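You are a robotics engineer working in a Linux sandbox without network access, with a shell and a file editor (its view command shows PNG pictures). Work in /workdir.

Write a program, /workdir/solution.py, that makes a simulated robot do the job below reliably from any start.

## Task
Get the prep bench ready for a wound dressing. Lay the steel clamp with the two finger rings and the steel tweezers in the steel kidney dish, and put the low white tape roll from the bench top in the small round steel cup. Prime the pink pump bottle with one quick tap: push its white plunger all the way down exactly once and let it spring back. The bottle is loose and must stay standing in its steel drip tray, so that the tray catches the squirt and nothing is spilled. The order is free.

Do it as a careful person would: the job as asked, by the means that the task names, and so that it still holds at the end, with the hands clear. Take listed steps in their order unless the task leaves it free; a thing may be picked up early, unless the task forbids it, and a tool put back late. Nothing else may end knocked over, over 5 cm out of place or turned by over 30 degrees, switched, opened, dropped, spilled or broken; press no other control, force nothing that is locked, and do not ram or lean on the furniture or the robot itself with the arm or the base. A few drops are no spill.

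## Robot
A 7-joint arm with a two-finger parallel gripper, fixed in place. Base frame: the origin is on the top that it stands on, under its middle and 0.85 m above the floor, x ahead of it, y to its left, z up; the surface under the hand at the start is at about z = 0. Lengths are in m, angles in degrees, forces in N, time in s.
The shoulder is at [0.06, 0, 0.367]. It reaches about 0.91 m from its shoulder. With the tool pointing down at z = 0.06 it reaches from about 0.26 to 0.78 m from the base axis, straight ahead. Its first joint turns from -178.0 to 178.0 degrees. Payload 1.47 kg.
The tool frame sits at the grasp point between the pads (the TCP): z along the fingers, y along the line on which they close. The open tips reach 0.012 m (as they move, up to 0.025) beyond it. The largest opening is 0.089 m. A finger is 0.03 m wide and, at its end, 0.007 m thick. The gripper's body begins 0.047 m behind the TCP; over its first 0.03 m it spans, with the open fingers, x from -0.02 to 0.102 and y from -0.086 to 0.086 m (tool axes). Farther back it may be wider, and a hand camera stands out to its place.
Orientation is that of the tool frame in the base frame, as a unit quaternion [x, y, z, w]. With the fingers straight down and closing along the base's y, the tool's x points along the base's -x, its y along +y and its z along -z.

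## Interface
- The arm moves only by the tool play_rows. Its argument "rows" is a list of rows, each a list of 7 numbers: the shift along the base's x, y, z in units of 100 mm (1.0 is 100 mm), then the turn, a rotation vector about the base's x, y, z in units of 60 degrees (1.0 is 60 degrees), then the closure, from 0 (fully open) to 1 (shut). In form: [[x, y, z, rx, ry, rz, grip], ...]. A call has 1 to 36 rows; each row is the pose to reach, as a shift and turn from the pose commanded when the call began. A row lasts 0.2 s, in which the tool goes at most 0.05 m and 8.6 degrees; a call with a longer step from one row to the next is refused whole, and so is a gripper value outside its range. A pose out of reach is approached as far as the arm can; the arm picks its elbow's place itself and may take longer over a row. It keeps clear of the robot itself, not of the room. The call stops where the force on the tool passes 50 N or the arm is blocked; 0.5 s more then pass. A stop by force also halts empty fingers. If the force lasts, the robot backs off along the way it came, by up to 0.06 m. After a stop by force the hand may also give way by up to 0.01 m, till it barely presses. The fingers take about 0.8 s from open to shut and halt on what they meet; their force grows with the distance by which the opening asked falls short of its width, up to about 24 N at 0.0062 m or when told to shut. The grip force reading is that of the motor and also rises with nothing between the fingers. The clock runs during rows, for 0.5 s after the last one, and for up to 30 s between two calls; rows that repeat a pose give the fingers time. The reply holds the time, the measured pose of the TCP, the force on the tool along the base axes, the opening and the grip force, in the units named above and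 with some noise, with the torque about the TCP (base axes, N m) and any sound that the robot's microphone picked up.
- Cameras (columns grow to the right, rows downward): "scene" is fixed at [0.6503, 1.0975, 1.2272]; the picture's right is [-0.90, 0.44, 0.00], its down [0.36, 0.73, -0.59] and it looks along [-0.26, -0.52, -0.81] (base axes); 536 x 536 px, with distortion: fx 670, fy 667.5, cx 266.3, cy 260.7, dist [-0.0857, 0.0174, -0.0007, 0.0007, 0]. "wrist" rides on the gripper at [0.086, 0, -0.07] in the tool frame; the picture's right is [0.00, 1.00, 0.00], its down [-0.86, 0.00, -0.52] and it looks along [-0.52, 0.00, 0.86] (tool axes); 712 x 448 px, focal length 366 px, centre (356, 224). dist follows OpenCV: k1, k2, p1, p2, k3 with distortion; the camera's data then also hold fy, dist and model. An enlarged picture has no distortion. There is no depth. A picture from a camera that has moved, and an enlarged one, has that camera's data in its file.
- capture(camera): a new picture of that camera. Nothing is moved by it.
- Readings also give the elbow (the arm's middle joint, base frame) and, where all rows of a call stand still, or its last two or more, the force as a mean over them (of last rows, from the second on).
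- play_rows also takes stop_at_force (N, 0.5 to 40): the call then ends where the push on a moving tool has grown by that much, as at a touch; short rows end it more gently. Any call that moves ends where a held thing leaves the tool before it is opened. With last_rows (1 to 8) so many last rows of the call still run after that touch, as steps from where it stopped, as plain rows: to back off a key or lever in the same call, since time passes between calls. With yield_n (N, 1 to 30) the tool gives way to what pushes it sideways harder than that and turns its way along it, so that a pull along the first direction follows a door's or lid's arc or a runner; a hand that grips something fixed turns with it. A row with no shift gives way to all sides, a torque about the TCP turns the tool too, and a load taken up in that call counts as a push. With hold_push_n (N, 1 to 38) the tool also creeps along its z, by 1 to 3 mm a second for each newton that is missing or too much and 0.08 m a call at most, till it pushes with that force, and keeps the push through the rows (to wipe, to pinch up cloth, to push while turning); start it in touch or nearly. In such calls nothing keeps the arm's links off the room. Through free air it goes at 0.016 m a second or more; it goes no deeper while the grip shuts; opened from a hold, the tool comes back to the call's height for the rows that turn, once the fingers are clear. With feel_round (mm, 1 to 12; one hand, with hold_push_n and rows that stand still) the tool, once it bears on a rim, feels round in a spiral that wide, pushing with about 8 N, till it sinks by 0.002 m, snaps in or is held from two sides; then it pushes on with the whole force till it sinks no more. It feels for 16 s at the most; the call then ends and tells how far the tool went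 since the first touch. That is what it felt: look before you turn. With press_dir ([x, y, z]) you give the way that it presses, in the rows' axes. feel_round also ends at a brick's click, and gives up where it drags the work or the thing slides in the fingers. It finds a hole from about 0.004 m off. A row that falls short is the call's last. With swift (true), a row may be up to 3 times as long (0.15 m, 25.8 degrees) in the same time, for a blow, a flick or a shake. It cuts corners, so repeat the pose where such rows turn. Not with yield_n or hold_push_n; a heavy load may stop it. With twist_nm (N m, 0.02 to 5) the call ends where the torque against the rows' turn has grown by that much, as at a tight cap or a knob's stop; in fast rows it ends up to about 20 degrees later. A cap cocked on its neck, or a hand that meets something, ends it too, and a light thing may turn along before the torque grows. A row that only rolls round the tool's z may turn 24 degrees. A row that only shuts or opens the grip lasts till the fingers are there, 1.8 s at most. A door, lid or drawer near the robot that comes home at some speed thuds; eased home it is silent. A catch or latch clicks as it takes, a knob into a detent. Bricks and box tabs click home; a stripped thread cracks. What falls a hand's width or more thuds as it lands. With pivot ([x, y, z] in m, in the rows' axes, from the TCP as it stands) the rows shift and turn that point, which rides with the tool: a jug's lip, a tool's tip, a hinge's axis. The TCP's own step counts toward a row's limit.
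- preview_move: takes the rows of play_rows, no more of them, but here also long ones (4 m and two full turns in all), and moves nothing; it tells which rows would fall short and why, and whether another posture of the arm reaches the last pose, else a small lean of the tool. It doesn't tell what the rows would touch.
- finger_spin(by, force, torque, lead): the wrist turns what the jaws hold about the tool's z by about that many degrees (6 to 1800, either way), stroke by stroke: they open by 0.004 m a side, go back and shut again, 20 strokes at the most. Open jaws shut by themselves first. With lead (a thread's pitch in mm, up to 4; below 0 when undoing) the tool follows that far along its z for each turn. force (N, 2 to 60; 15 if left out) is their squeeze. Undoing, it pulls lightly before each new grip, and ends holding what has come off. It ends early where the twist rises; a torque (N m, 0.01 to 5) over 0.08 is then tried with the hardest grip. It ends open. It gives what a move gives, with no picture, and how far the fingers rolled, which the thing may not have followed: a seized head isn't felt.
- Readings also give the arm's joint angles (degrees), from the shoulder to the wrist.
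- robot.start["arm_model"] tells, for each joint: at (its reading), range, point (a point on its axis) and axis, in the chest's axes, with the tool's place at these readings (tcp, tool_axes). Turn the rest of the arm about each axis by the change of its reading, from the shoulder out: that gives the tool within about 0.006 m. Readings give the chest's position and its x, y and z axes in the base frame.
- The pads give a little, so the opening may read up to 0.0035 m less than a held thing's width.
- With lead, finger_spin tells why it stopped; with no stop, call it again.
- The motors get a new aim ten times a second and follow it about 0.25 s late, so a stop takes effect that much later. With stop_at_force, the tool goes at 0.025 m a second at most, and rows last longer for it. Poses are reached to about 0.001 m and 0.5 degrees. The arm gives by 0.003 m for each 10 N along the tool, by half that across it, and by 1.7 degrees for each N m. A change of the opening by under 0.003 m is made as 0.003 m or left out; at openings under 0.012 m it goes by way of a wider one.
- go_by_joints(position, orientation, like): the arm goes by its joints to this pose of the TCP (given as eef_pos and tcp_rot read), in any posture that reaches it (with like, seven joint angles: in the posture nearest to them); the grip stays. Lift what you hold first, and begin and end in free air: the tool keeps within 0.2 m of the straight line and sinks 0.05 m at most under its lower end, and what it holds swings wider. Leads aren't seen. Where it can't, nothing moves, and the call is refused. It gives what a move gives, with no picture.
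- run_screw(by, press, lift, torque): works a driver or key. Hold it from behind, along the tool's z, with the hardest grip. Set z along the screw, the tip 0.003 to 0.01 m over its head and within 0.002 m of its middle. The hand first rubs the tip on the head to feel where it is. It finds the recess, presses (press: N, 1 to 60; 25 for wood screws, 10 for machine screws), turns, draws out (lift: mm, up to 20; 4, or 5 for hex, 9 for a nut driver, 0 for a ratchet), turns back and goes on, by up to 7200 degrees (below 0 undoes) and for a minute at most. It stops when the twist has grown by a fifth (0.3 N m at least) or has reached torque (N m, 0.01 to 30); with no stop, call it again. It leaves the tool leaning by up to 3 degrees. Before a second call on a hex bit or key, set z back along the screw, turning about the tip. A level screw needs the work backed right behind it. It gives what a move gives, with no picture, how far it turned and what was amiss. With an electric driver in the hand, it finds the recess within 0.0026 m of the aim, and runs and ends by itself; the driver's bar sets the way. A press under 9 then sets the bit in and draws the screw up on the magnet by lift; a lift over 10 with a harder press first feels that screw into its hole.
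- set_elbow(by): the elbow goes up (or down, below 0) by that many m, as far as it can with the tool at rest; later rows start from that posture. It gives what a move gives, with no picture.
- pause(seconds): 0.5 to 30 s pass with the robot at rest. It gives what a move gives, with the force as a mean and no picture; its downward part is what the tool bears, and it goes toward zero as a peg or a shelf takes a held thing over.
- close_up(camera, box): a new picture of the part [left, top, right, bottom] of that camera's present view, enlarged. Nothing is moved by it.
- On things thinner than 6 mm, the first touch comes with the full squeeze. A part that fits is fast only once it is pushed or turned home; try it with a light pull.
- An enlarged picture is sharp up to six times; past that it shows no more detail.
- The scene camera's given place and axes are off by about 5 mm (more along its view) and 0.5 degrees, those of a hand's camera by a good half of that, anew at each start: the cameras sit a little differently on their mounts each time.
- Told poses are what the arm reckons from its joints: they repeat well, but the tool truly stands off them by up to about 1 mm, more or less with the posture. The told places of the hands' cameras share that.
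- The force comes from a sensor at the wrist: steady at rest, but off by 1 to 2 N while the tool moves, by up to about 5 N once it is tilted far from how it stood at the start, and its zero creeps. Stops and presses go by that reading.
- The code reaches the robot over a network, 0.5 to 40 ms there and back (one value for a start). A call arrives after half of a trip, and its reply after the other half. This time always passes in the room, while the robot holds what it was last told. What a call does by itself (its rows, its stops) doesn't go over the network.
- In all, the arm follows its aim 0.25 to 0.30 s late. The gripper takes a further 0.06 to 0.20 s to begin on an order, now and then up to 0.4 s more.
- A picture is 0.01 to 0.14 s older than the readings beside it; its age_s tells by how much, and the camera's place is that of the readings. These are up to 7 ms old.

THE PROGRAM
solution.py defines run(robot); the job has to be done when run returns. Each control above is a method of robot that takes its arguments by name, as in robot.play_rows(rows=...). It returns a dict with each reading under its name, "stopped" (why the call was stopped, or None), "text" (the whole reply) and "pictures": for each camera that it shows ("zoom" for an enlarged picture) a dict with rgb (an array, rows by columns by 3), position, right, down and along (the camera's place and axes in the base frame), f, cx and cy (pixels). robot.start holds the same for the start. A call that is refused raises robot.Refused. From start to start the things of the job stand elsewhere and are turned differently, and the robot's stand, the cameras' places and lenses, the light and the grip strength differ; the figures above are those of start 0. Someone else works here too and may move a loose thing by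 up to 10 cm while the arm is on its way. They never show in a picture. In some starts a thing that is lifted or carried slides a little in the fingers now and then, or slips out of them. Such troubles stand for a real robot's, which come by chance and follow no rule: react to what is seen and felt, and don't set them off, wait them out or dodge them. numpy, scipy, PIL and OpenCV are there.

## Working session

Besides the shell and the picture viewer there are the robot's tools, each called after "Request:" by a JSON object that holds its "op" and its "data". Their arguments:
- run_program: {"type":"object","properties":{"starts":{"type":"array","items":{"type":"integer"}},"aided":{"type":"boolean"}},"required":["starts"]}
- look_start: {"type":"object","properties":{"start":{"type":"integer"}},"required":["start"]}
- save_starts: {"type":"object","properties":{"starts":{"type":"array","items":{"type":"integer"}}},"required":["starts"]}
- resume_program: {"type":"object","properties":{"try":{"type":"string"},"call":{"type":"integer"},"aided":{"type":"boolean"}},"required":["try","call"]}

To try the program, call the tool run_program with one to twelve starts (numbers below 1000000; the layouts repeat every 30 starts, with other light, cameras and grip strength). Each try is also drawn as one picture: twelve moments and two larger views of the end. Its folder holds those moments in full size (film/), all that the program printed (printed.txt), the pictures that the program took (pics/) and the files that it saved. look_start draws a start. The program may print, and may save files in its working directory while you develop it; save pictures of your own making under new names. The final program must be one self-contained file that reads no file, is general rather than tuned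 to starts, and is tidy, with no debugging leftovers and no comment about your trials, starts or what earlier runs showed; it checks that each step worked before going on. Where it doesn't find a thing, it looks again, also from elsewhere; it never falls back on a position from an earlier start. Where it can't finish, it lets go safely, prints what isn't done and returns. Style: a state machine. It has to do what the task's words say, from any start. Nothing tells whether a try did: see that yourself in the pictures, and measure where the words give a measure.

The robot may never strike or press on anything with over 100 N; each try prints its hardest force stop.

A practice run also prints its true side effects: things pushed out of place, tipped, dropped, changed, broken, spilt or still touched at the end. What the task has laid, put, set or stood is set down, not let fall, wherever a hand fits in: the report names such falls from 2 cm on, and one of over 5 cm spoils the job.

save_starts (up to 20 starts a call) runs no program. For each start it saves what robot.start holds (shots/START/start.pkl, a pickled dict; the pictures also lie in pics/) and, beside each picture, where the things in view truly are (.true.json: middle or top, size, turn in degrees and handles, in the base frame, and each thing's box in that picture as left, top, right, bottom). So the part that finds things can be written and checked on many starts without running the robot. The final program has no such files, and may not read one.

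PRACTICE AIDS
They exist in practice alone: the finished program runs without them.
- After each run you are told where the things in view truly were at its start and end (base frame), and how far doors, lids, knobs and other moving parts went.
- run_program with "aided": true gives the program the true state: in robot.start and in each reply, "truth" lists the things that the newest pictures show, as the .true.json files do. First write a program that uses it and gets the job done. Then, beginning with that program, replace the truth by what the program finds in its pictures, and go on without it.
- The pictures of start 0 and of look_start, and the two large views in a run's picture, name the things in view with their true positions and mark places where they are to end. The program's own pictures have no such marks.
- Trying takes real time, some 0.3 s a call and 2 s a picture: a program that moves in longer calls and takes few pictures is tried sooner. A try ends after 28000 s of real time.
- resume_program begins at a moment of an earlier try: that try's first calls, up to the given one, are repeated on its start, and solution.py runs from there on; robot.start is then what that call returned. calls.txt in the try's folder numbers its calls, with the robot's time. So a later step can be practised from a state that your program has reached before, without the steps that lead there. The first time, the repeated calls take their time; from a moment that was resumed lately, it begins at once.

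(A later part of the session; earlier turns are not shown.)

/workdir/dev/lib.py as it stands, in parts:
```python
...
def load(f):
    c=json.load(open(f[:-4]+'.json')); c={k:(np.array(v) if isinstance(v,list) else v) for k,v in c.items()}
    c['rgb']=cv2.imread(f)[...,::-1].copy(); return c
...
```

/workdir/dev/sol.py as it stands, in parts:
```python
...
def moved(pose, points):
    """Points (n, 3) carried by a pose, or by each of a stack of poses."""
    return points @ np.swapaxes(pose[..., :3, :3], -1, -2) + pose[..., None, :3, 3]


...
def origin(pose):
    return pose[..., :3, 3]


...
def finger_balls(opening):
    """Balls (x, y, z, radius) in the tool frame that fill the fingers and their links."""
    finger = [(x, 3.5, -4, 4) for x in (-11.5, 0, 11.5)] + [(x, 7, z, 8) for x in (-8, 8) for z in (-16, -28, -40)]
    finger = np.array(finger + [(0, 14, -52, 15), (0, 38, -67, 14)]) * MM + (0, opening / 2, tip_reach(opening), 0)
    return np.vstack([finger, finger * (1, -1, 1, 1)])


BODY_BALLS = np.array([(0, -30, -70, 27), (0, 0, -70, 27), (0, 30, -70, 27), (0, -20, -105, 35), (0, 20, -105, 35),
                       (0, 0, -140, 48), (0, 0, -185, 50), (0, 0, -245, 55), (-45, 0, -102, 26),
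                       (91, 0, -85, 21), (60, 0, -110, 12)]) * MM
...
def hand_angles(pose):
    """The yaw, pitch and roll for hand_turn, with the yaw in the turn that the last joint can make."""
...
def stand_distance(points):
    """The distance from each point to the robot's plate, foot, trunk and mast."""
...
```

```bash
cd /workdir && cat dev/lib.py dev/ev1.py dev/ev2.py dev/build.sh dev/mont.py dev/summ.py; cat solution.py
```

```text
import numpy as np, json, cv2, pickle
from scipy.spatial.transform import Rotation as Rot
DOWN=Rot.from_quat([0,1,0,0]).as_matrix()
def Rz(a): return Rot.from_euler('z',a,degrees=True).as_matrix()
def Ry(a): return Rot.from_euler('y',a,degrees=True).as_matrix()
def Rx(a): return Rot.from_euler('x',a,degrees=True).as_matrix()
def tool(yaw,pitch=0,roll=0):
    "yaw: heading of -x tool (camera looks that way); pitch>0: fingers point back towards the camera side"
    return Rz(yaw)@Ry(pitch)@Rx(roll)@DOWN
CAM=np.array([0.086,0,-0.07]); ALONG=np.array([-0.5167,0,0.8562])
class Arm:
    def __init__(s,robot): s.r=robot; s.s=robot.start; s.g=1-robot.start['gripper_width']/0.089; s.g=min(1,max(0,s.g))
    @property
    def p(s): return np.array(s.s['eef_pos'])
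    @property
    def R(s): return Rot.from_quat(s.s['tcp_rot']).as_matrix()
    def go(s,p,R=None,step=0.04,g=None,**kw):
        if g is not None: s.g=g
        if R is None: R=s.R
        p=np.array(p,float); p0=s.p
        def dec(p,R):
            h=np.degrees(np.arctan2(p[1],p[0]-0.06)); z=R[:,2]
            ax=np.cross([0,0,-1],z); n=np.linalg.norm(ax); t=ax/max(n,1e-9)*np.arctan2(n,-z[2])
            x=Rot.from_rotvec(-t).apply(R[:,0]); y=np.degrees(np.arctan2(x[1],x[0]))
            return t,h+(y-h+180)%360-180
        t0,y0=dec(p0,s.R);t1,y1=dec(p,R)
        n=int(max(1,np.ceil(np.linalg.norm(p-p0)/step),np.ceil((abs(y1-y0)+np.degrees(np.linalg.norm(t1-t0)))/8)))
        P=[(p0+(p-p0)*k/n,Rot.from_rotvec(t0+(t1-t0)*k/n).as_matrix()@tool(y0+(y1-y0)*k/n+180)) for k in range(1,n+1)]
        for i in range(0,n,36):
            rows=[[*map(float,(q-s.p)*10),*map(float,Rot.from_matrix(Q@s.R.T).as_rotvec(degrees=True)/60),s.g] for q,Q in P[i:i+36]]
            s.s=s.r.play_rows(rows=rows,**kw)
            if s.s['stopped']: print('stopped',s.s['stopped']); break
        return s.s
    def grip(s,g):
        s.g=g; s.s=s.r.play_rows(rows=[[0,0,0,0,0,0,g]]); return s.s
    def look(s,t,dist,yaw,pitch):
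        R=tool(yaw,pitch); p=np.array(t)-R@(ALONG*dist+CAM)
        s.go(p,R)
        if np.linalg.norm(s.p-p)>0.004: print('short',s.p-p)
    def zoom(s,k,c=(356,224)):
        return s.r.close_up(camera='wrist',box=[int(c[0]-356/k),int(c[1]-224/k),int(c[0]+356/k),int(c[1]+224/k)])
    def show(s,tag=''):
        print(tag,{k:v for k,v in s.s.items() if k not in('text','truth','pictures','chest position','chest axes','elbow',"joints allow a turn about the tool's z of",'arm_model','tcp_rot')})
def proj(c,p):
    d=np.array(p,float)-c['position']; z=d@c['along']; x=d@c['right']/z; y=d@c['down']/z
    if 'dist' in c:
        k1,k2,p1,p2,k3=c['dist']; r2=x*x+y*y; k=1+k1*r2+k2*r2**2+k3*r2**3
        x,y=x*k+2*p1*x*y+p2*(r2+2*x*x),y*k+p1*(r2+2*y*y)+2*p2*x*y
    return np.stack([c['cx']+c['f']*x,c['cy']+c.get('fy',c['f'])*y],-1)
def ray(c,uv):
    uv=np.array(uv,float).reshape(-1,1,2)
    K=np.array([[c['f'],0,c['cx']],[0,c.get('fy',c['f']),c['cy']],[0,0,1]])
    n=cv2.undistortPoints(uv,K,np.array(c.get('dist',np.zeros(5)),float)).reshape(-1,2)
    return n[:,:1]*c['right']+n[:,1:]*c['down']+c['along']
def back(c,uv,z):
    d=ray(c,uv); return c['position']+d*((z-c['position'][2])/d[:,2:])
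def tri(obs):
    A=np.zeros((3,3));b=np.zeros(3)
    for c,uv in obs:
        d=ray(c,uv)[0];d/=np.linalg.norm(d);M=np.eye(3)-np.outer(d,d);A+=M;b+=M@c['position']
    return np.linalg.solve(A,b)
def load(f):
    c=json.load(open(f[:-4]+'.json')); c={k:(np.array(v) if isinstance(v,list) else v) for k,v in c.items()}
    c['rgb']=cv2.imread(f)[...,::-1].copy(); return c
def ortho(c,ctr,yaw,z,res,w,h):
    u,v=np.meshgrid((np.arange(w)-w/2)*res,-(np.arange(h)-h/2)*res)
    P=np.stack([u,v,u*0],-1)@Rz(yaw).T+[ctr[0],ctr[1],z]
    m=proj(c,P).astype(np.float32)-0.5
    return cv2.remap(c['rgb'],m[...,0],m[...,1],cv2.INTER_LINEAR)[...,::-1].copy()
def grid(im,res,step=0.01):
    h,w=im.shape[:2]; o=im.copy()
    for k in range(-60,61):
        x=int(round(w/2+k*step/res)); y=int(round(h/2-k*step/res))
        cv2.line(o,(x,0),(x,h),(0,255,255) if k else (0,0,255),1); cv2.line(o,(0,y),(w,y),(0,255,255) if k else (0,0,255),1)
    o=cv2.addWeighted(o,0.3,im,0.7,0)
    for k in range(-60,61):
        x=int(round(w/2+k*step/res)); y=int(round(h/2-k*step/res))
        cv2.putText(o,str(round(k*step*1000)),(x+1,10),0,0.35,(255,0,0),1);cv2.putText(o,str(round(k*step*1000)),(0,y-1),0,0.35,(255,0,0),1)
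    return o
import sys,time,json; sys.path.insert(0,'/workdir/dev')
import os; os.environ['OMP_NUM_THREADS']='1'; os.environ['OPENBLAS_NUM_THREADS']='1'
from lib import load
from sol import *
cv2.setNumThreads(1)
NAMES={'artery clamp':CLAMP,'dressing forceps':TWEEZERS,'white surgical tape':TAPE,'steel gallipot':CUP,'steel kidney dish':DISH,'skin antiseptic pump head':PUMP}
def tpos(t): return np.array((t['handles'][0] if 'handles' in t else t['centre'])[:2])
def one(s):
    v=View(load(f'shots/{s}/pics/000_scene.png'))
    T={t['name']:t for t in json.load(open(f'shots/{s}/pics/000_scene.true.json'))['things']}
    t0=time.time(); out=f'{s:3d}'
    for n,sh in NAMES.items():
        S=find_anywhere(v,sh); p=tpos(T[n])
        d=[length(origin(x.pose)[:2]-p) for x in S]
        k=[i for i,e in enumerate(d) if e<0.035]
        f=[x.score for x,e in zip(S,d) if e>=0.035]
        out+=' | '+(f'#{k[0]} {S[k[0]].score:.2f} {d[k[0]]*1000:2.0f}' if k else '-- ---- --')+f' ({max(f+[0]):.2f})'
    return out+f' {time.time()-t0:.0f}s'
if __name__=='__main__':
    from multiprocessing import Pool
    with Pool(2) as p:
        for o in p.imap(one,[int(a) for a in sys.argv[1:]]): print(o,flush=True)
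from ev1 import *
from mont import mont
def crop(v,sh,x,txt,col,sz=150):
    px=v.project(moved(x.pose,sh.points)); c=px.mean(0); r=max(22,np.abs(px-c).max()*1.6)
    k=sz/2/r; M=np.array([[k,0,sz/2-k*c[0]],[0,k,sz/2-k*c[1]]])
    im=cv2.warpAffine(v.rgb[...,::-1].copy(),M,(sz,sz),flags=cv2.INTER_CUBIC)
    for p in px[::3]: cv2.circle(im,tuple(int(a) for a in np.round((p-c)*k+sz/2)),0,col,-1)
    cv2.putText(im,txt,(2,12),0,0.42,col,1); return im
def one(s):
    v=View(load(f'shots/{s}/pics/000_scene.png'))
    T={t['name']:t for t in json.load(open(f'shots/{s}/pics/000_scene.true.json'))['things']}
    o=[]
    for n,sh in NAMES.items():
        S=find_anywhere(v,sh); p=tpos(T[n])
        t=[x for x in S if length(origin(x.pose)[:2]-p)<0.035]; f=[x for x in S if length(origin(x.pose)[:2]-p)>=0.035]
        o.append(crop(v,sh,t[0],f'{s} {t[0].score:.2f}',(0,255,0),130) if t else crop(v,sh,Sighting(frame((*p,0),T[n].get('yaw',0)*UP),0),f'{s} miss',(255,0,0),130))
        o.append(crop(v,sh,f[0],f'{f[0].score:.2f}',(0,0,255),130) if f else o[-1]*0)
    return o
if __name__=='__main__':
    from multiprocessing import Pool
    with Pool(2) as p: mont(sum(p.map(one,[int(a) for a in sys.argv[1:]]),[]),'dev/a.png',12)
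cd /workdir; cat src/*.py > dev/sol.py
import cv2,numpy as np,sys
def mont(files,out,cols=3,size=None,label=True):
    ims=[cv2.imread(f) if isinstance(f,str) else f for f in files]
    if size: ims=[cv2.resize(i,(size,int(i.shape[0]*size/i.shape[1])),interpolation=cv2.INTER_AREA) for i in ims]
    H=max(i.shape[0] for i in ims);W=max(i.shape[1] for i in ims)
    o=[]
    for f,i in zip(files,ims):
        if i.ndim==2: i=cv2.cvtColor(i,cv2.COLOR_GRAY2BGR)
        c=np.zeros((H,W,3),np.uint8);c[:i.shape[0],:i.shape[1]]=i
        if label and isinstance(f,str): cv2.putText(c,'/'.join(f.split('/')[-3::2]),(4,14),0,0.45,(0,255,255),1)
        o.append(c)
    while len(o)%cols:o.append(o[0]*0)
    cv2.imwrite(out,np.vstack([np.hstack(o[k:k+cols]) for k in range(0,len(o),cols)]))
if __name__=='__main__':
    mont(sys.argv[4:],sys.argv[1],int(sys.argv[2]),int(sys.argv[3]) or None)
import pickle,json,sys,glob,os
import numpy as np
names=['artery clamp','dressing forceps','steel kidney dish','white surgical tape','steel gallipot','skin antiseptic pump head']
allnames={}
for s in sorted(int(os.path.basename(p)) for p in glob.glob('shots/*')):
    d=pickle.load(open(f'shots/{s}/start.pkl','rb'))
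    T={}
    for c in('wrist','scene'):
        for t in json.load(open(f'shots/{s}/pics/000_{c}.true.json'))['things']: T[t['name']]=t
    sc=d['pictures']['scene']
    print('==',s,d['eef_pos'],d['tcp_rot'],d['joint angles'],'cam',sc['position'],sc['along'],sc['f'],sc['rgb'].shape,d['chest position'],d['pictures']['wrist']['f'])
    for n in names:
        t=T.get(n)
        if t: print('   ',n,t['centre'],t.get('size'),t.get('yaw'),t.get('handles',''),t.get('shut_open',''),t.get('foot_top_z',''))
        else: print('   ',n,None)
    for n in T: allnames[n]=allnames.get(n,0)+1
print(allnames)
import sys; sys.path.insert(0,'/workdir/dev')
from sol import *
import pickle
def run(robot):
    K=Kinematics(robot.start); rng=np.random.default_rng(0)
    home=frame((0.36,0.2,0.15))@hand_turn(34.)
    q,_,ok=K.solve(home[None])
    s=robot.go_by_joints(position=list(map(float,origin(home))),orientation=list(map(float,Rotation.from_matrix(home[:3,:3]).as_quat())),like=list(map(float,q[0])))
    print(q,ok,s['joint angles'])
    N=6000
    P=frame(np.column_stack([rng.uniform(0.05,0.28,N),rng.uniform(-0.1,0.3,N),rng.uniform(0.025,0.1,N)]))@hand_turn(rng.uniform(-180,180,N),rng.uniform(-40,55,N))
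    q,pts,ok=K.solve(P)
    B=np.vstack([finger_balls(0.036),BODY_BALLS])
    ch=(stand_distance(moved(P,B[:,:3]))-B[:,3]).min(1)
    A=pts[:,5,None]+(pts[:,3]-pts[:,5])[:,None]*np.linspace(0,0.6,4)[:,None]
    ca=stand_distance(A).min(1)-0.055
    sel=np.flatnonzero(ok&(ch>-0.008)&(ca>-0.03)&((ch<0.03)|(ca<0.05)))[:350]
    log=[]
    for i in sel:
        a0,a1=hand_angles(home),hand_angles(P[i]); t=np.linspace(0,1,9)[1:,None]
        pre=origin(P[i])-0.06*P[i][:3,2]
        mid=pre+0.15*np.append((pre-SHOULDER)[:2]/length((pre-SHOULDER)[:2]),0.3)
        W=list(frame(origin(home)+t*(mid-origin(home)))@hand_turn(*(a0+t*(a1-a0)).T))+[frame(pre)@hand_turn(*a1),P[i]]
        W=np.array(W)
        rows=np.column_stack([(origin(W)-origin(home))*10,turn_between(home,W)/60,np.full(len(W),0.6)]).tolist()
        try: txt=robot.preview_move(rows=rows)['text']
        except robot.Refused as e: txt='REF '+str(e)
        log.append((P[i],q[i],ch[i],ca[i],txt))
    pickle.dump(log,open('log.pkl','wb'))
```

View /workdir/start0/pics/000_scene.png

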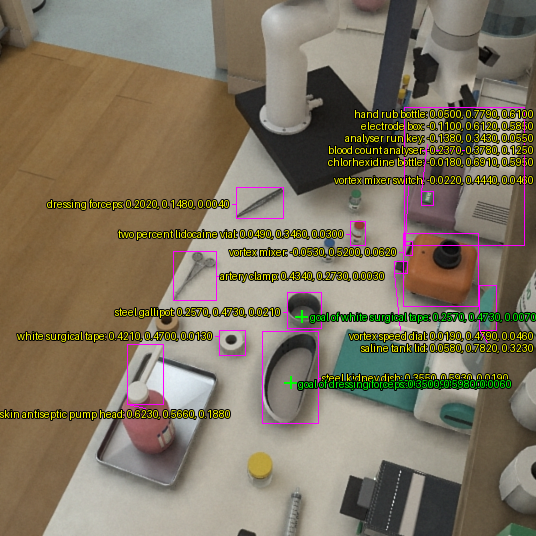

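View /workdir/start0/pics/000_wrist.png

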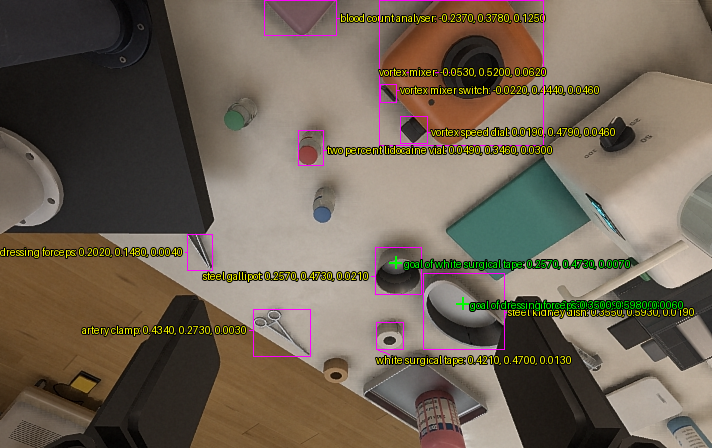

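```bash
cd /workdir && python3 - <<'E'
import pickle,sys,re,collections
sys.path.insert(0,'dev')
from sol import *
L=pickle.load(open('runs/008_start9/log.pkl','rb'))
print(len(L))
c=collections.Counter(re.sub(r'[-\d.]+','#',l[4])[:260] for l in L)
for k,v in c.most_common(8): print(v,k,'\n')
print(L[0][4])
E
python3 dev/summ.py | cut -c1-150 | head -150
```

```text
350
212 every row is in reach 

50 would fall short: row # (row #: the arm would meet the robot's body; short by # m and # degrees; no clear posture reaches the last pose from here; it does with the tool turned by [#, #, #] degrees about the base axes) 

26 would fall short: row # (row #: the arm would meet the robot's body; short by # m and # degrees; no clear posture reaches the last pose from here) 

17 would fall short: row #, # (row #: the arm would meet the robot's body; short by # m and # degrees; no clear posture reaches the last pose from here; it does with the tool turned by [#, #, #] degrees about the base axes) 

10 would fall short: row # (row #: the arm would meet the robot's body; short by # m and # degrees; another posture of the arm reaches the last pose) 

8 would fall short: row #, # (row #: the arm would meet the robot's body; short by # m and # degrees; no clear posture reaches the last pose from here) 

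8 would fall short: row #, # (row #: the arm would meet the robot's body; short by # m and # degrees; another posture of the arm reaches the last pose) 

5 would fall short: row #, # (row #: joint # at its end (# is at the shoulder); short by # m and # degrees; no clear posture reaches the last pose from here; it does with the tool turned by [#, #, #] degrees about the base axes) 

every row is in reach
== 0 [-0.026, 0.4072, 0.4236] [0.0, 1.0, 0.0, 0.0] [95.0, -12.3, 6.2, 114.1, 1.4, 78.2, -79.2] cam [0.6503 1.0975 1.2272] [-0.2601 -0.5244 -0.8108] 67
    artery clamp [0.434, 0.273, 0.003] [0.134, 0.06, 0.006] 34.0   [0.0, 0.006]
    dressing forceps [0.202, 0.148, 0.004] [0.14, 0.015, 0.008] -168.0   [0.0, 0.008]
    steel kidney dish [0.355, 0.593, 0.019] [0.204, 0.087, 0.038] 47.0   [0.0, 0.038]
    white surgical tape [0.421, 0.47, 0.013] [0.048, 0.048, 0.025] -149.0   [0.0, 0.025]
    steel gallipot [0.257, 0.473, 0.021] [0.072, 0.068, 0.043] 128.0   [0.0, 0.043]
    skin antiseptic pump head [0.623, 0.566, 0.188] None None [[0.636, 0.58, 0.198]] [0.0, 0.018] 
== 1 [0.3415, 0.3137, 0.4898] [-0.001, 1.0, 0.0, 0.0] [39.3, -9.9, 7.8, 100.7, 1.3, 89.1, -133.1] cam [0.8709 0.58   0.9254] [-0.5428 -0.2131 -0.8124]
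    artery clamp [0.398, 0.456, 0.003] [0.134, 0.06, 0.006] 44.0   [0.0, 0.006]
    dressing forceps [0.22, 0.349, 0.004] [0.14, 0.015, 0.008] 24.0   [0.0, 0.008]
    steel kidney dish [0.365, 0.571, 0.019] [0.204, 0.087, 0.038] 43.0   [0.0, 0.038]
    white surgical tape [0.291, 0.227, 0.013] [0.048, 0.048, 0.025] -46.0   [0.0, 0.025]
    steel gallipot [0.094, 0.445, 0.021] [0.072, 0.068, 0.043] -39.0   [0.0, 0.043]
    skin antiseptic pump head [0.623, 0.566, 0.188] None None [[0.636, 0.58, 0.198]] [0.0, 0.018] 
== 2 [0.3678, -0.1372, 0.4837] [-0.001, 1.0, 0.001, 0.001] [-38.8, -26.7, 10.6, 116.2, 4.9, 90.1, 150.6] cam [ 0.8458 -0.4744  0.8819] [-0.3358  0.581
    artery clamp [0.353, -0.038, 0.003] [0.134, 0.06, 0.006] -70.0   [0.0, 0.006]
    dressing forceps [0.263, 0.047, 0.004] [0.14, 0.015, 0.008] -84.0   [0.0, 0.008]
    steel kidney dish [0.681, 0.187, 0.019] [0.204, 0.087, 0.038] -165.0   [0.0, 0.038]
    white surgical tape [0.54, 0.07, 0.013] [0.048, 0.048, 0.025] -67.0   [0.0, 0.025]
    steel gallipot [0.453, 0.202, 0.021] [0.072, 0.068, 0.043] -10.0   [0.0, 0.043]
    skin antiseptic pump head [0.841, 0.01, 0.188] None None [[0.86, 0.01, 0.198]] [0.0, 0.018] 
== 3 [0.3917, 0.3182, 0.3858] [0.0, 1.0, 0.0, 0.001] [35.6, -3.7, 8.0, 111.4, 0.5, 72.2, -136.6] cam [ 0.8281 -0.1767  0.7713] [-0.4987  0.6155 -0.610
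    artery clamp [0.322, 0.281, 0.003] [0.134, 0.06, 0.006] 68.0   [0.0, 0.006]
    dressing forceps [0.444, 0.308, 0.004] [0.14, 0.015, 0.008] 137.0   [0.0, 0.008]
    steel kidney dish [0.307, 0.444, 0.019] [0.204, 0.087, 0.038] -144.0   [0.0, 0.038]
    white surgical tape [0.493, 0.444, 0.013] [0.048, 0.048, 0.025] 102.0   [0.0, 0.025]
    steel gallipot [0.166, 0.236, 0.021] [0.072, 0.068, 0.043] -83.0   [0.0, 0.043]
    skin antiseptic pump head [0.623, 0.566, 0.188] None None [[0.636, 0.58, 0.198]] [0.0, 0.018] 
== 4 [0.3703, 0.1263, 0.424] [0.0, 1.0, 0.0, -0.001] [66.4, -35.0, -32.6, 126.7, -18.0, 84.2, -139.3] cam [-0.2582  0.3374  0.9731] [ 0.6545  0.005  -
    artery clamp [0.183, 0.239, 0.003] [0.134, 0.06, 0.006] -87.0   [0.0, 0.006]
    dressing forceps [0.286, 0.311, 0.004] [0.14, 0.015, 0.008] 166.0   [0.0, 0.008]
    steel kidney dish [0.339, 0.564, 0.019] [0.204, 0.087, 0.038] 38.0   [0.0, 0.038]
    white surgical tape [0.38, 0.407, 0.013] [0.048, 0.048, 0.025] -6.0   [0.0, 0.025]
    steel gallipot [0.2, 0.412, 0.021] [0.072, 0.068, 0.043] -71.0   [0.0, 0.043]
    skin antiseptic pump head [0.623, 0.566, 0.188] None None [[0.636, 0.58, 0.198]] [0.0, 0.018] 
== 5 [0.2711, 0.3531, 0.4159] [0.0, 1.0, 0.0, 0.0] [51.0, -13.3, 7.2, 116.2, 1.7, 77.0, -122.4] cam [ 0.4914 -0.1229  0.8591] [-0.1444  0.6801 -0.7188
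    artery clamp [0.355, 0.319, 0.003] [0.134, 0.06, 0.006] 179.0   [0.0, 0.006]
    dressing forceps [0.345, 0.441, 0.004] [0.14, 0.015, 0.008] 48.0   [0.0, 0.008]
    steel kidney dish [0.273, 0.574, 0.019] [0.204, 0.087, 0.038] -134.0   [0.0, 0.038]
    white surgical tape [0.293, 0.464, 0.013] [0.048, 0.048, 0.025] -40.0   [0.0, 0.025]
    steel gallipot [0.167, 0.351, 0.021] [0.072, 0.068, 0.043] 127.0   [0.0, 0.043]
    skin antiseptic pump head [0.587, 0.602, 0.188] None None [[0.601, 0.615, 0.198]] [0.0, 0.018] 
== 6 [0.3246, 0.2395, 0.4758] [-0.001, 1.0, -0.001, -0.001] [42.7, -22.5, -0.4, 114.6, -0.2, 88.0, -137.7] cam [1.0138 0.0615 1.2345] [-0.5315  0.236 
    artery clamp [0.24, 0.167, 0.003] [0.134, 0.06, 0.006] -113.0   [0.0, 0.006]
    dressing forceps [0.148, 0.282, 0.004] [0.14, 0.015, 0.008] 65.0   [0.0, 0.008]
    steel kidney dish [0.39, 0.611, 0.019] [0.204, 0.087, 0.038] -119.0   [0.0, 0.038]
    white surgical tape [0.427, 0.468, 0.013] [0.048, 0.048, 0.025] -166.0   [0.0, 0.025]
    steel gallipot [0.071, 0.454, 0.021] [0.072, 0.068, 0.043] -56.0   [0.0, 0.043]
    skin antiseptic pump head [0.623, 0.566, 0.188] None None [[0.636, 0.58, 0.198]] [0.0, 0.018] 
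== 7 [0.3733, 0.3452, 0.4481] [0.0, 1.0, 0.0, 0.0] [42.4, -2.3, 5.3, 99.7, 0.2, 82.6, -132.4] cam [0.9279 0.9387 1.03  ] [-0.3672 -0.4399 -0.8196] 392
    artery clamp [0.729, 0.844, 0.003] [0.134, 0.06, 0.006] -103.0   [0.0, 0.006]
    dressing forceps [0.567, 0.566, 0.004] [0.14, 0.015, 0.008] 74.0   [0.0, 0.008]
    steel kidney dish [0.531, 0.405, 0.019] [0.204, 0.087, 0.038] 128.0   [0.0, 0.038]
    white surgical tape [0.567, 0.721, 0.013] [0.048, 0.048, 0.025] 19.0   [0.0, 0.025]
    steel gallipot [0.693, 0.461, 0.021] [0.072, 0.068, 0.043] 114.0   [0.0, 0.043]
    skin antiseptic pump head [0.296, 0.353, 0.188] None None [[0.283, 0.339, 0.198]] [0.0, 0.018] 
== 8 [0.1756, 0.3702, 0.4437] [0.0, 1.0, 0.0, 0.0] [65.2, -17.7, 6.2, 115.6, 1.9, 81.9, -109.2] cam [ 0.7276 -0.0664  0.9222] [-0.3945  0.4965 -0.7732
    artery clamp [0.381, 0.463, 0.003] [0.134, 0.06, 0.006] -141.0   [0.0, 0.006]
    dressing forceps [0.465, 0.322, 0.004] [0.14, 0.015, 0.008] 146.0   [0.0, 0.008]
    steel kidney dish [0.355, 0.593, 0.019] [0.204, 0.087, 0.038] 47.0   [0.0, 0.038]
    white surgical tape [0.32, 0.227, 0.013] [0.048, 0.048, 0.025] -102.0   [0.0, 0.025]
    steel gallipot [0.256, 0.297, 0.021] [0.072, 0.068, 0.043] 22.0   [0.0, 0.043]
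    skin antiseptic pump head [0.623, 0.566, 0.188] None None [[0.636, 0.58, 0.198]] [0.0, 0.018] 
== 9 [0.3645, 0.1434, 0.4379] [-0.001, 1.0, 0.0, 0.0] [68.6, -34.0, -31.5, 124.1, -17.0, 86.0, -137.1] cam [0.9063 0.3948 0.9359] [-0.5606  0.0048 -0.
    artery clamp [0.175, 0.105, 0.003] [0.134, 0.06, 0.006] 40.0   [0.0, 0.006]
    dressing forceps [0.137, 0.255, 0.004] [0.14, 0.015, 0.008] -157.0   [0.0, 0.008]
    steel kidney dish [0.389, 0.602, 0.019] [0.204, 0.087, 0.038] 69.0   [0.0, 0.038]
    white surgical tape [0.343, 0.427, 0.013] [0.048, 0.048, 0.025] -67.0   [0.0, 0.025]
    steel gallipot [0.301, 0.318, 0.021] [0.072, 0.068, 0.043] 142.0   [0.0, 0.043]
    skin antiseptic pump head [0.623, 0.566, 0.188] None None [[0.636, 0.58, 0.198]] [0.0, 0.018] 
== 10 [0.3681, 0.132, 0.3799] [0.0, 1.0, -0.001, -0.001] [65.2, -34.5, -33.2, 133.8, -18.6, 77.0, -138.8] cam [0.9941 0.9898 1.0928] [-0.5063 -0.4621 
    artery clamp [0.218, 0.356, 0.003] [0.134, 0.06, 0.006] 113.0   [0.0, 0.006]
    dressing forceps [0.387, 0.369, 0.004] [0.14, 0.015, 0.008] -135.0   [0.0, 0.008]
    steel kidney dish [0.332, 0.638, 0.019] [0.204, 0.087, 0.038] -138.0   [0.0, 0.038]
    white surgical tape [0.343, 0.494, 0.013] [0.048, 0.048, 0.025] -71.0   [0.0, 0.025]
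    steel gallipot [0.232, 0.504, 0.021] [0.072, 0.068, 0.043] -130.0   [0.0, 0.043]
    skin antiseptic pump head [0.587, 0.602, 0.188] None None [[0.601, 0.615, 0.198]] [0.0, 0.018] 
== 11 [0.1931, 0.3791, 0.4326] [0.002, 1.0, 0.0, -0.001] [62.4, -15.1, 7.0, 115.1, 2.0, 79.9, -111.0] cam [0.9604 0.7769 0.7398] [-0.7059 -0.3755 -0.6
    artery clamp [0.189, 0.189, 0.003] [0.134, 0.06, 0.006] -35.0   [0.0, 0.006]
    dressing forceps [0.427, 0.272, 0.004] [0.14, 0.015, 0.008] -139.0   [0.0, 0.008]
    steel kidney dish [0.268, 0.5, 0.019] [0.204, 0.087, 0.038] 51.0   [0.0, 0.038]
    white surgical tape [0.405, 0.473, 0.013] [0.048, 0.048, 0.025] -81.0   [0.0, 0.025]
    steel gallipot [0.083, 0.563, 0.021] [0.072, 0.068, 0.043] -44.0   [0.0, 0.043]
    skin antiseptic pump head [0.623, 0.566, 0.188] None None [[0.636, 0.58, 0.198]] [0.0, 0.018] 
== 12 [0.197, -0.4193, 0.3859] [-0.001, 1.0, 0.001, 0.0] [-74.5, -7.1, 2.4, 115.0, 0.3, 72.2, 107.7] cam [ 0.7629 -0.8501  0.7999] [-0.423   0.5725 -0
    artery clamp [0.212, -0.051, 0.003] [0.134, 0.06, 0.006] 169.0   [0.0, 0.006]
    dressing forceps [0.329, -0.315, 0.004] [0.14, 0.015, 0.008] -104.0   [0.0, 0.008]
    steel kidney dish [0.6, -0.313, 0.019] [0.204, 0.087, 0.038] 121.0   [0.0, 0.038]
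    white surgical tape [0.228, -0.28, 0.013] [0.048, 0.048, 0.025] -21.0   [0.0, 0.025]
    steel gallipot [0.479, -0.151, 0.021] [0.072, 0.068, 0.043] 20.0   [0.0, 0.043]
    skin antiseptic pump head [0.566, -0.552, 0.188] None None [[0.58, -0.566, 0.198]] [0.0, 0.018] 
== 13 [0.3167, -0.0471, 0.4724] [0.0, 1.0, 0.0, 0.0] [-77.2, -57.6, 32.9, 125.3, 28.5, 105.6, 130.3] cam [ 0.7826 -0.3385  0.9711] [-0.3375  0.4162 -0
    artery clamp [0.197, -0.006, 0.003] [0.134, 0.06, 0.006] -119.0   [0.0, 0.006]
    dressing forceps [0.389, 0.098, 0.004] [0.14, 0.015, 0.008] -33.0   [0.0, 0.008]
    steel kidney dish [0.728, 0.255, 0.019] [0.204, 0.087, 0.038] 96.0   [0.0, 0.038]
    white surgical tape [0.364, 0.015, 0.013] [0.048, 0.048, 0.025] -84.0   [0.0, 0.025]
    steel gallipot [0.312, 0.314, 0.021] [0.072, 0.068, 0.043] -49.0   [0.0, 0.043]
    skin antiseptic pump head [0.791, 0.01, 0.188] None None [[0.81, 0.01, 0.198]] [0.0, 0.018] 
== 14 [0.2366, 0.4201, 0.4669] [0.0, 1.0, 0.0, 0.0] [61.5, -3.9, 5.4, 98.4, 0.4, 85.6, -113.1] cam [0.6269 0.9696 0.7869] [-0.3078 -0.6772 -0.6684] 67
    artery clamp [0.257, 0.206, 0.003] [0.134, 0.06, 0.006] -171.0   [0.0, 0.006]
    dressing forceps [0.368, 0.306, 0.004] [0.14, 0.015, 0.008] 8.0   [0.0, 0.008]
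    steel kidney dish [0.297, 0.519, 0.019] [0.204, 0.087, 0.038] -136.0   [0.0, 0.038]
    white surgical tape [0.317, 0.404, 0.013] [0.048, 0.048, 0.025] -2.0   [0.0, 0.025]
    steel gallipot [0.153, 0.378, 0.021] [0.072, 0.068, 0.043] 49.0   [0.0, 0.043]
    skin antiseptic pump head [0.552, 0.566, 0.188] None None [[0.565, 0.58, 0.198]] [0.0, 0.018] 
== 15 [0.4422, 0.196, 0.4527] [0.0, 1.0, 0.001, 0.001] [64.7, -11.6, -33.3, 106.5, -6.3, 83.2, -147.3] cam [1.2758 0.977  0.7383] [-0.6661 -0.4466 -0.
    artery clamp [0.816, 0.82, 0.003] [0.134, 0.06, 0.006] 172.0   [0.0, 0.006]
    dressing forceps [0.738, 0.765, 0.004] [0.14, 0.015, 0.008] 143.0   [0.0, 0.008]
    steel kidney dish [0.531, 0.446, 0.019] [0.204, 0.087, 0.038] -73.0   [0.0, 0.038]
    white surgical tape [0.657, 0.709, 0.013] [0.048, 0.048, 0.025] 155.0   [0.0, 0.025]
    steel gallipot [0.774, 0.45, 0.021] [0.072, 0.068, 0.043] 167.0   [0.0, 0.043]
    skin antiseptic pump head [0.296, 0.353, 0.188] None None [[0.283, 0.339, 0.198]] [0.0, 0.018] 
== 16 [0.3398, 0.1141, 0.4872] [-0.001, 1.0, 0.0, 0.0] [65.7, -38.7, -27.2, 119.3, -16.7, 95.9, -138.0] cam [1.1597 0.024  1.0672] [-0.6587  0.2991 -0
    artery clamp [0.112, 0.151, 0.003] [0.134, 0.06, 0.006] 113.0   [0.0, 0.006]
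    dressing forceps [0.341, 0.289, 0.004] [0.14, 0.015, 0.008] 107.0   [0.0, 0.008]
    steel kidney dish [0.351, 0.555, 0.019] [0.204, 0.087, 0.038] -104.0   [0.0, 0.038]
    white surgical tape [0.215, 0.334, 0.013] [0.048, 0.048, 0.025] -55.0   [0.0, 0.025]
    steel gallipot [0.208, 0.443, 0.021] [0.072, 0.068, 0.043] 57.0   [0.0, 0.043]
    skin antiseptic pump head [0.587, 0.531, 0.188] None None [[0.601, 0.545, 0.198]] [0.0, 0.018] 
== 17 [0.0774, 0.3684, 0.4258] [0.0, 1.0, 0.0, 0.0] [80.5, -21.5, 5.6, 121.9, 2.1, 79.6, -94.7] cam [0.8452 0.5277 0.9034] [-0.6259 -0.1422 -0.7668] 5
    artery clamp [0.193, 0.214, 0.003] [0.134, 0.06, 0.006] 33.0   [0.0, 0.006]
    dressing forceps [0.097, 0.269, 0.004] [0.14, 0.015, 0.008] -116.0   [0.0, 0.008]
    steel kidney dish [0.285, 0.593, 0.019] [0.204, 0.087, 0.038] 47.0   [0.0, 0.038]
    white surgical tape [0.318, 0.489, 0.013] [0.048, 0.048, 0.025] 162.0   [0.0, 0.025]
    steel gallipot [-0.004, 0.431, 0.021] [0.072, 0.068, 0.043] 57.0   [0.0, 0.043]
    skin antiseptic pump head [0.552, 0.566, 0.188] None None [[0.566, 0.58, 0.198]] [0.0, 0.018] 
== 18 [0.4704, 0.2532, 0.3925] [0.0, 1.0, 0.0, 0.0] [24.9, 0.6, 6.8, 105.5, 0.0, 73.9, -148.3] cam [ 0.4273 -0.6368  0.8265] [ 0.0976  0.7483 -0.6561]
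    artery clamp [0.267, -0.004, 0.003] [0.134, 0.06, 0.006] -101.0   [0.0, 0.006]
    dressing forceps [0.518, 0.016, 0.004] [0.14, 0.015, 0.008] -78.0   [0.0, 0.008]
    steel kidney dish [0.621, 0.186, 0.019] [0.204, 0.087, 0.038] 22.0   [0.0, 0.038]
    white surgical tape [0.398, -0.075, 0.013] [0.048, 0.048, 0.025] -40.0   [0.0, 0.025]
    steel gallipot [0.404, 0.291, 0.021] [0.072, 0.068, 0.043] -109.0   [0.0, 0.043]
    skin antiseptic pump head [0.841, 0.01, 0.188] None None [[0.86, 0.01, 0.198]] [0.0, 0.018] 
== 19 [0.3592, 0.3953, 0.422] [0.0, 1.0, 0.0, 0.0] [45.9, 3.2, 7.1, 97.6, -0.4, 79.2, -126.8] cam [0.5962 0.8698 0.9429] [-0.2868 -0.55   -0.7844] 666
    artery clamp [0.22, 0.249, 0.003] [0.134, 0.06, 0.006] 138.0   [0.0, 0.006]
    dressing forceps [0.298, 0.348, 0.004] [0.14, 0.015, 0.008] 58.0   [0.0, 0.008]
    steel kidney dish [0.259, 0.484, 0.019] [0.204, 0.087, 0.038] 24.0   [0.0, 0.038]
    white surgical tape [0.45, 0.403, 0.013] [0.048, 0.048, 0.025] -170.0   [0.0, 0.025]
    steel gallipot [0.035, 0.406, 0.021] [0.072, 0.068, 0.043] 34.0   [0.0, 0.043]
    skin antiseptic pump head [0.587, 0.531, 0.188] None None [[0.601, 0.545, 0.198]] [0.0, 0.018] 
{'artery clamp': 20, 'steel kidney dish': 20, 'dressing forceps': 20, 'white surgical tape': 20, 'steel gallipot': 20, 'skin antiseptic pump head': 20
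```

```bash
cd /workdir && python3 - <<'E'
import pickle,sys,re,collections
sys.path.insert(0,'dev')
from sol import *
L=pickle.load(open('runs/008_start9/log.pkl','rb'))
ok=np.array([l[4].startswith('every') for l in L]); ch=np.array([l[2] for l in L])*1000; ca=np.array([l[3] for l in L])*1000
body=np.array(['body' in l[4] for l in L])
hb=[-8,0,4,8,12,16,20,25,30,200]; ab=[-30,-10,0,10,20,30,40,50,70,300]
print('rows ch, cols ca',ab)
for a,b in zip(hb,hb[1:]):
    print(f'{a:4d}',' '.join(f'{(ok&m).sum():3d}/{m.sum():<3d}' for c,d in zip(ab,ab[1:]) for m in [(ch>=a)&(ch<b)&(ca>=c)&(ca<d)&(ok|body)]))
B=np.vstack([finger_balls(0.036),BODY_BALLS])
for l,o in zip(L,ok):
    if not o and l[2]>0.012 and 'no clear' in l[4] and 'body' in l[4]:
        d=(stand_distance(moved(l[0],B[:,:3]))-B[:,3]); 
        print(np.round(origin(l[0]),3),np.round(hand_angles(l[0])),np.round(l[1]),round(l[2]*1000),round(l[3]*1000),(B[d.argmin()]*1000).round(),re.findall(r'row [\d, ]+\(|by [\d.]+ m and [\d.]+',l[4]))
E
```

```text
rows ch, cols ca [-30, -10, 0, 10, 20, 30, 40, 50, 70, 300]
  -8   0/0     0/0     0/1     0/9     0/7     0/0     1/10    0/10    0/11 
   0   0/0     0/0     0/0     0/1     1/2     0/5     1/5     0/4     2/7  
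   4   0/0     0/0     0/0     0/3     1/3     0/2     2/4     4/7     4/10 
   8   0/0     0/0     1/1     1/1     0/1     0/1     1/4     2/3     6/10 
  12   0/0     0/0     1/2     0/0     0/0     5/5     1/6     5/7     9/11 
  16   0/0     0/0     0/1     1/1     0/0     1/2     3/3     4/5     6/7  
  20   0/0     0/0     0/0     0/1     2/2     0/3     3/3     9/10   15/16 
  25   0/0     1/1     0/2     0/0     0/0     3/3     2/2     6/7    15/16 
  30   1/1     0/0     9/9    16/17   23/24   23/24   21/23    0/0     0/0  
[0.215 0.03  0.026] [104. -11.  -0.] [   5.   18.    1.  167. -120.   13.   22.] 14 54 [  0. -56. -42.  14.] ['row 9, 10 (', 'by 0.018 m and 0.0']
[0.222 0.043 0.046] [115. -32.  -0.] [ 37.  13.  -0. 170. -82.  32.   5.] 17 38 [  0. -56. -42.  14.] ['row 10 (', 'by 0.031 m and 0.0']
[0.214 0.059 0.088] [-75. -34.   0.] [ -7.  -4.  -0. 175.  58.  37.  12.] 27 6 [  0.  56. -42.  14.] ['row 10 (', 'by 0.02 m and 0.0']
[ 0.216 -0.076  0.064] [ 96. -34.  -0.] [ -0.   5.   0. 176. -97.  34.   2.] 13 9 [  0. -56. -42.  14.] ['row 9, 10 (', 'by 0.021 m and 0.0']
[ 0.212 -0.024  0.036] [-74.   8.  -0.] [ -23.   15.    4.  168. -135.   11. -170.] 12 47 [  0.  56. -42.  14.] ['row 9, 10 (', 'by 0.053 m and 0.0']
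[ 0.207 -0.015  0.032] [-105.   30.   -0.] [  13.   17.   -1.  169.  -73.   28. -169.] 13 48 [  0.  56. -42.  14.] ['row 10 (', 'by 0.026 m and 0.0']
[0.075 0.3   0.058] [147.  30.  -0.] [  77.   15.    1.  156.   97.   28. -164.] 12 85 [  0. -56. -42.  14.] ['row 10 (', 'by 0.005 m and 0.0']
[0.212 0.22  0.043] [-81. -15.  -0.] [ 59.  17.   1. 156. 121.  11.  21.] 14 86 [  0.  56. -42.  14.] ['row 10 (', 'by 0.014 m and 0.0']
[0.097 0.265 0.088] [-30.   6.  -0.] [ 81.   2.  -0. 166. -23.  16. 134.] 13 42 [  0.  32. -28.  15.] ['row 10 (', 'by 0.026 m and 0.0']
[ 0.179 -0.084  0.089] [-41. -31.  -0.] [-38.   2.   0. 166.   3.  43.   1.] 14 42 [-12.  22.  20.   4.] ['row 10 (', 'by 0.02 m and 0.0']
[0.131 0.27  0.092] [183.  47.   0.] [  51.   21.    0.  142.   40.   58. -165.] 18 122 [  0. -32. -28.  15.] ['row 10 (', 'by 0.015 m and 0.0']
[0.23  0.01  0.071] [-114.  -39.    0.] [-31.   6.  -0. 175.  84.  39.  -1.] 23 12 [  0.  56. -42.  14.] ['row 9, 10 (', 'by 0.009 m and 0.0']
```

```bash
cd /workdir && ls runs; cat runs/00[4-7]*/printed.txt | cut -c1-330 | tail -32; python3 -c "
import pickle
d=pickle.load(open('shots/0/start.pkl','rb')); print(d.keys()); print(d['arm_model']); print({k:v for k,v in d['pictures']['scene'].items() if k!='rgb'})"; cat shots/0/pics/000_scene.true.json | head -c 900; ls runs/002*/ runs/002*/pics | head -30
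```

```text
002_start0
003_start0
004_start0
005_start1
005_start2
005_start8
006_start3
006_start7
007_start1
007_start3
007_start4
007_start7
008_start9
20 [ 1.3  1.4 -5.3] [-1.7, -2.8, 11.2] [ 1.2  1.4 -5.4] [-1.7, -3.0, 11.2] [ 0.9 -0.3  0.2] None []
  back [-0.6 -0.1  4.6] []
30 [ 3.2  3.3 -9.6] [-2.6, -3.3, 16.9] [ 3.2  3.2 -9.8] [-2.6, -3.3, 16.4] [ 1.2 -1.4 -0.4] None []
  back [0.1 0.4 3.9] []
40 [  4.9   3.2 -13.4] [-3.2, -4.1, 21.7] [  4.8   3.  -13.3] [-3.4, -4.1, 21.3] [ 1.5 -1.3 -0.1] None []
  back [ 0.8 -0.5  4.5] []
[38.1, -10.2, 17.8, 133.4, 3.8, 56.6, -3.2]
10 [ 0.6  1.  -4.3] [-2.1, -2.9, 11.5] [ 0.6  1.  -4.3] [-2.1, -2.9, 11.3] [ 0.2 -0.  -0.4] None []
  back [-0.3 -0.4  4.1] []
20 [  0.4   2.  -10. ] [-2.8, -4.9, 19.7] [  0.4   2.1 -10. ] [-2.8, -4.9, 20.2] [ 0.1 -0.1  0.1] None []
  back [-1.   0.2  4.2] []
[52.7, -28.5, 10.1, 167.6, 24.3, 1.2, -17.2]
10 [ 1.4  1.4 -4.6] [-2.0, -3.7, 10.9] [ 1.3  1.2 -4.6] [-1.9, -3.1, 10.7] [ 0.6 -0.3  0.3] None []
  back [0.3 0.7 4.4] []
20 [  2.3   2.9 -10.4] [-3.9, -4.1, 19.5] [  2.2   2.7 -10.4] [-3.6, -4.1, 19.6] [ 1.  -0.3  0.3] None []
  back [0.7 0.2 3.6] []
30 [  3.3   4.1 -16. ] [-3.2, -6.1, 28.4] [  3.1   3.8 -16.3] [-3.2, -6.3, 28.2] [ 1.  -0.6 -0. ] None []
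  back [ 0.2 -0.2  3.8] []
[47.3, 48.0, -3.0, 70.5, 4.7, 19.5, -2.9]
C 8.2 [ 0.2 -0.5  4. ] [0.6, 0.2, 0.3] None []
C 9.5 [-0.2 -1.2 23.9] [0.9, 0.2, 0.4] None []
[49.0, 48.1, -5.3, 70.5, 8.6, 19.8, -5.5]
A 7.8 [0.4 0.1 3.3] [0.6, -0.4, -0.2] None []
A 9.8 [ 0.4  0.1 -2.6] [-0.8, -1.4, 7.5] stopped in row 3: the force on the tool passed its limit at 50 N (the readings are from after the stop); the commanded pose is now the measured one ['stops so far: 1, the hardest at 50 N', 'stopped in row 3: the force on the tool passed its limit at 50 N (the readings are from after the s
[59.0, 50.1, -20.2, 69.2, 29.9, 22.2, -17.1]
B 8.1 [-0.1  0.3  2.9] [-0.6, -0.2, -0.5] None []
B 10.0 [ 0.1  0.8 -3. ] [-1.4, -0.8, 7.1] stopped in row 1: the force on the tool passed its limit at 50 N (the readings are from after the stop); the commanded pose is now the measured one ['stops so far: 1, the hardest at 50 N', 'stopped in row 1: the force on the tool passed its limit at 50 N (the readings are from after the 
B 10.8 [ 4.6  6.9 76.1] [-0.9, 0.1, -2.0] None ['stops so far: 1, the hardest at 50 N']
[34.2, -23.1, 22.9, 150.3, 16.9, 31.9, -12.7]
B 7.0 [-0.6  0.4  3.9] [-0.5, -0.4, -0.4] None []
B 7.8 [ -0.4  -0.3 -19.2] [-1.4, -2.0, 32.3] None []
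B 8.7 [-0.1 -0.9 24.3] [-0.1, -0.1, -0.4] None []
dict_keys(['stopped', 'text', 'time', 'eef_pos', 'tcp_rot', 'ft_force', 'torque', 'gripper_width', 'grip_force', 'joint angles', 'elbow', 'chest position', 'chest axes', 'pictures', 'arm_model'])
{'at': [94.95, -12.35, 6.21, 114.06, 1.35, 78.22, -79.24], 'range': [[-175.0, 175.0], [-116.0, 118.0], [-175.0, 175.0], [-3.0, 181.0], [-175.0, 175.0], [-95.0, 178.0], [-175.0, 175.0]], 'point': [[0.06, 0.0, 0.0], [0.06, 0.0, 0.0], [0.0654, -0.0624, 0.2863], [0.0554, -0.0121, 0.2974], [-0.0119, 0.3325, 0.3034], [-0.0119, 0.3325, 0.3034], [-0.026, 0.4072, 0.2064]], 'axis': [[0.0, 0.0, 1.0], [-0.9963, -0.0863, 0.0], [0.0185, -0.213, 0.9769], [-0.9813, -0.191, -0.0231], [-0.1824, 0.9618, -0.2041], [-0.9825, -0.1864, 0.0], [0.0, 0.0001, -1.0]], 'slides': [False, False, False, False, False, False, False], 'tcp': [-0.026, 0.4072, 0.0566], 'tool_axes': [[-1.0, 0.0004, 0.0], [0.0004, 1.0, 0.0001], [0.0, 0.0001, -1.0]]}
{'position': array([0.6503, 1.0975, 1.2272]), 'right': array([-0.8959,  0.4443,  0.    ]), 'down': array([ 0.3602,  0.7264, -0.5854]), 'along': array([-0.2601, -0.5244, -0.8108]), 'f': 670.0, 'cx': 266.3, 'cy': 260.7, 'fy': 667.5, 'dist': array([-0.0857,  0.0174, -0.0007,  0.0007,  0.    ]), 'model': 'radial', 'age_s': 0.112}
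{"time_s": 0.0, "things": [{"name": "artery clamp", "centre": [0.434, 0.273, 0.003], "size": [0.134, 0.06, 0.006], "yaw": 34.0, "tilt": 0, "foot_top_z": [0.0, 0.006], "box": [173, 251, 216, 300]}, {"name": "steel kidney dish", "centre": [0.355, 0.593, 0.019], "size": [0.204, 0.087, 0.038], "yaw": 47.0, "tilt": 0, "foot_top_z": [0.0, 0.038], "box": [262, 331, 318, 423]}, {"name": "dressing forceps", "centre": [0.202, 0.148, 0.004], "size": [0.14, 0.015, 0.008], "yaw": -168.0, "tilt": 0, "foot_top_z": [0.0, 0.008], "box": [236, 187, 283, 218]}, {"name": "white surgical tape", "centre": [0.421, 0.47, 0.013], "size": [0.048, 0.048, 0.025], "yaw": -149.0, "tilt": 0, "foot_top_z": [0.0, 0.025], "box": [219, 330, 245, 355]}, {"name": "steel gallipot", "centre": [0.257, 0.473, 0.021], "size": [0.072, 0.068, 0.043], "yaw": 128.0, "tilt": 0, "foot_top_z": [0.0, 0.043], "box": [287, 292, 321, 328]}runs/002_start0/:
calls.txt
film
film.png
pics
printed.txt
solution.py

runs/002_start0/pics:
000_scene.json
000_scene.png
000_wrist.json
000_wrist.png
001_zoom.json
001_zoom.png
002_zoom.json
002_zoom.png
003_zoom.json
003_zoom.png
004_zoom.json
004_zoom.png
005_zoom.json
005_zoom.png
006_zoom.json
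006_zoom.png
011_wrist.json
011_wrist.png
012_scene.json
012_scene.png
014_wrist.json
```

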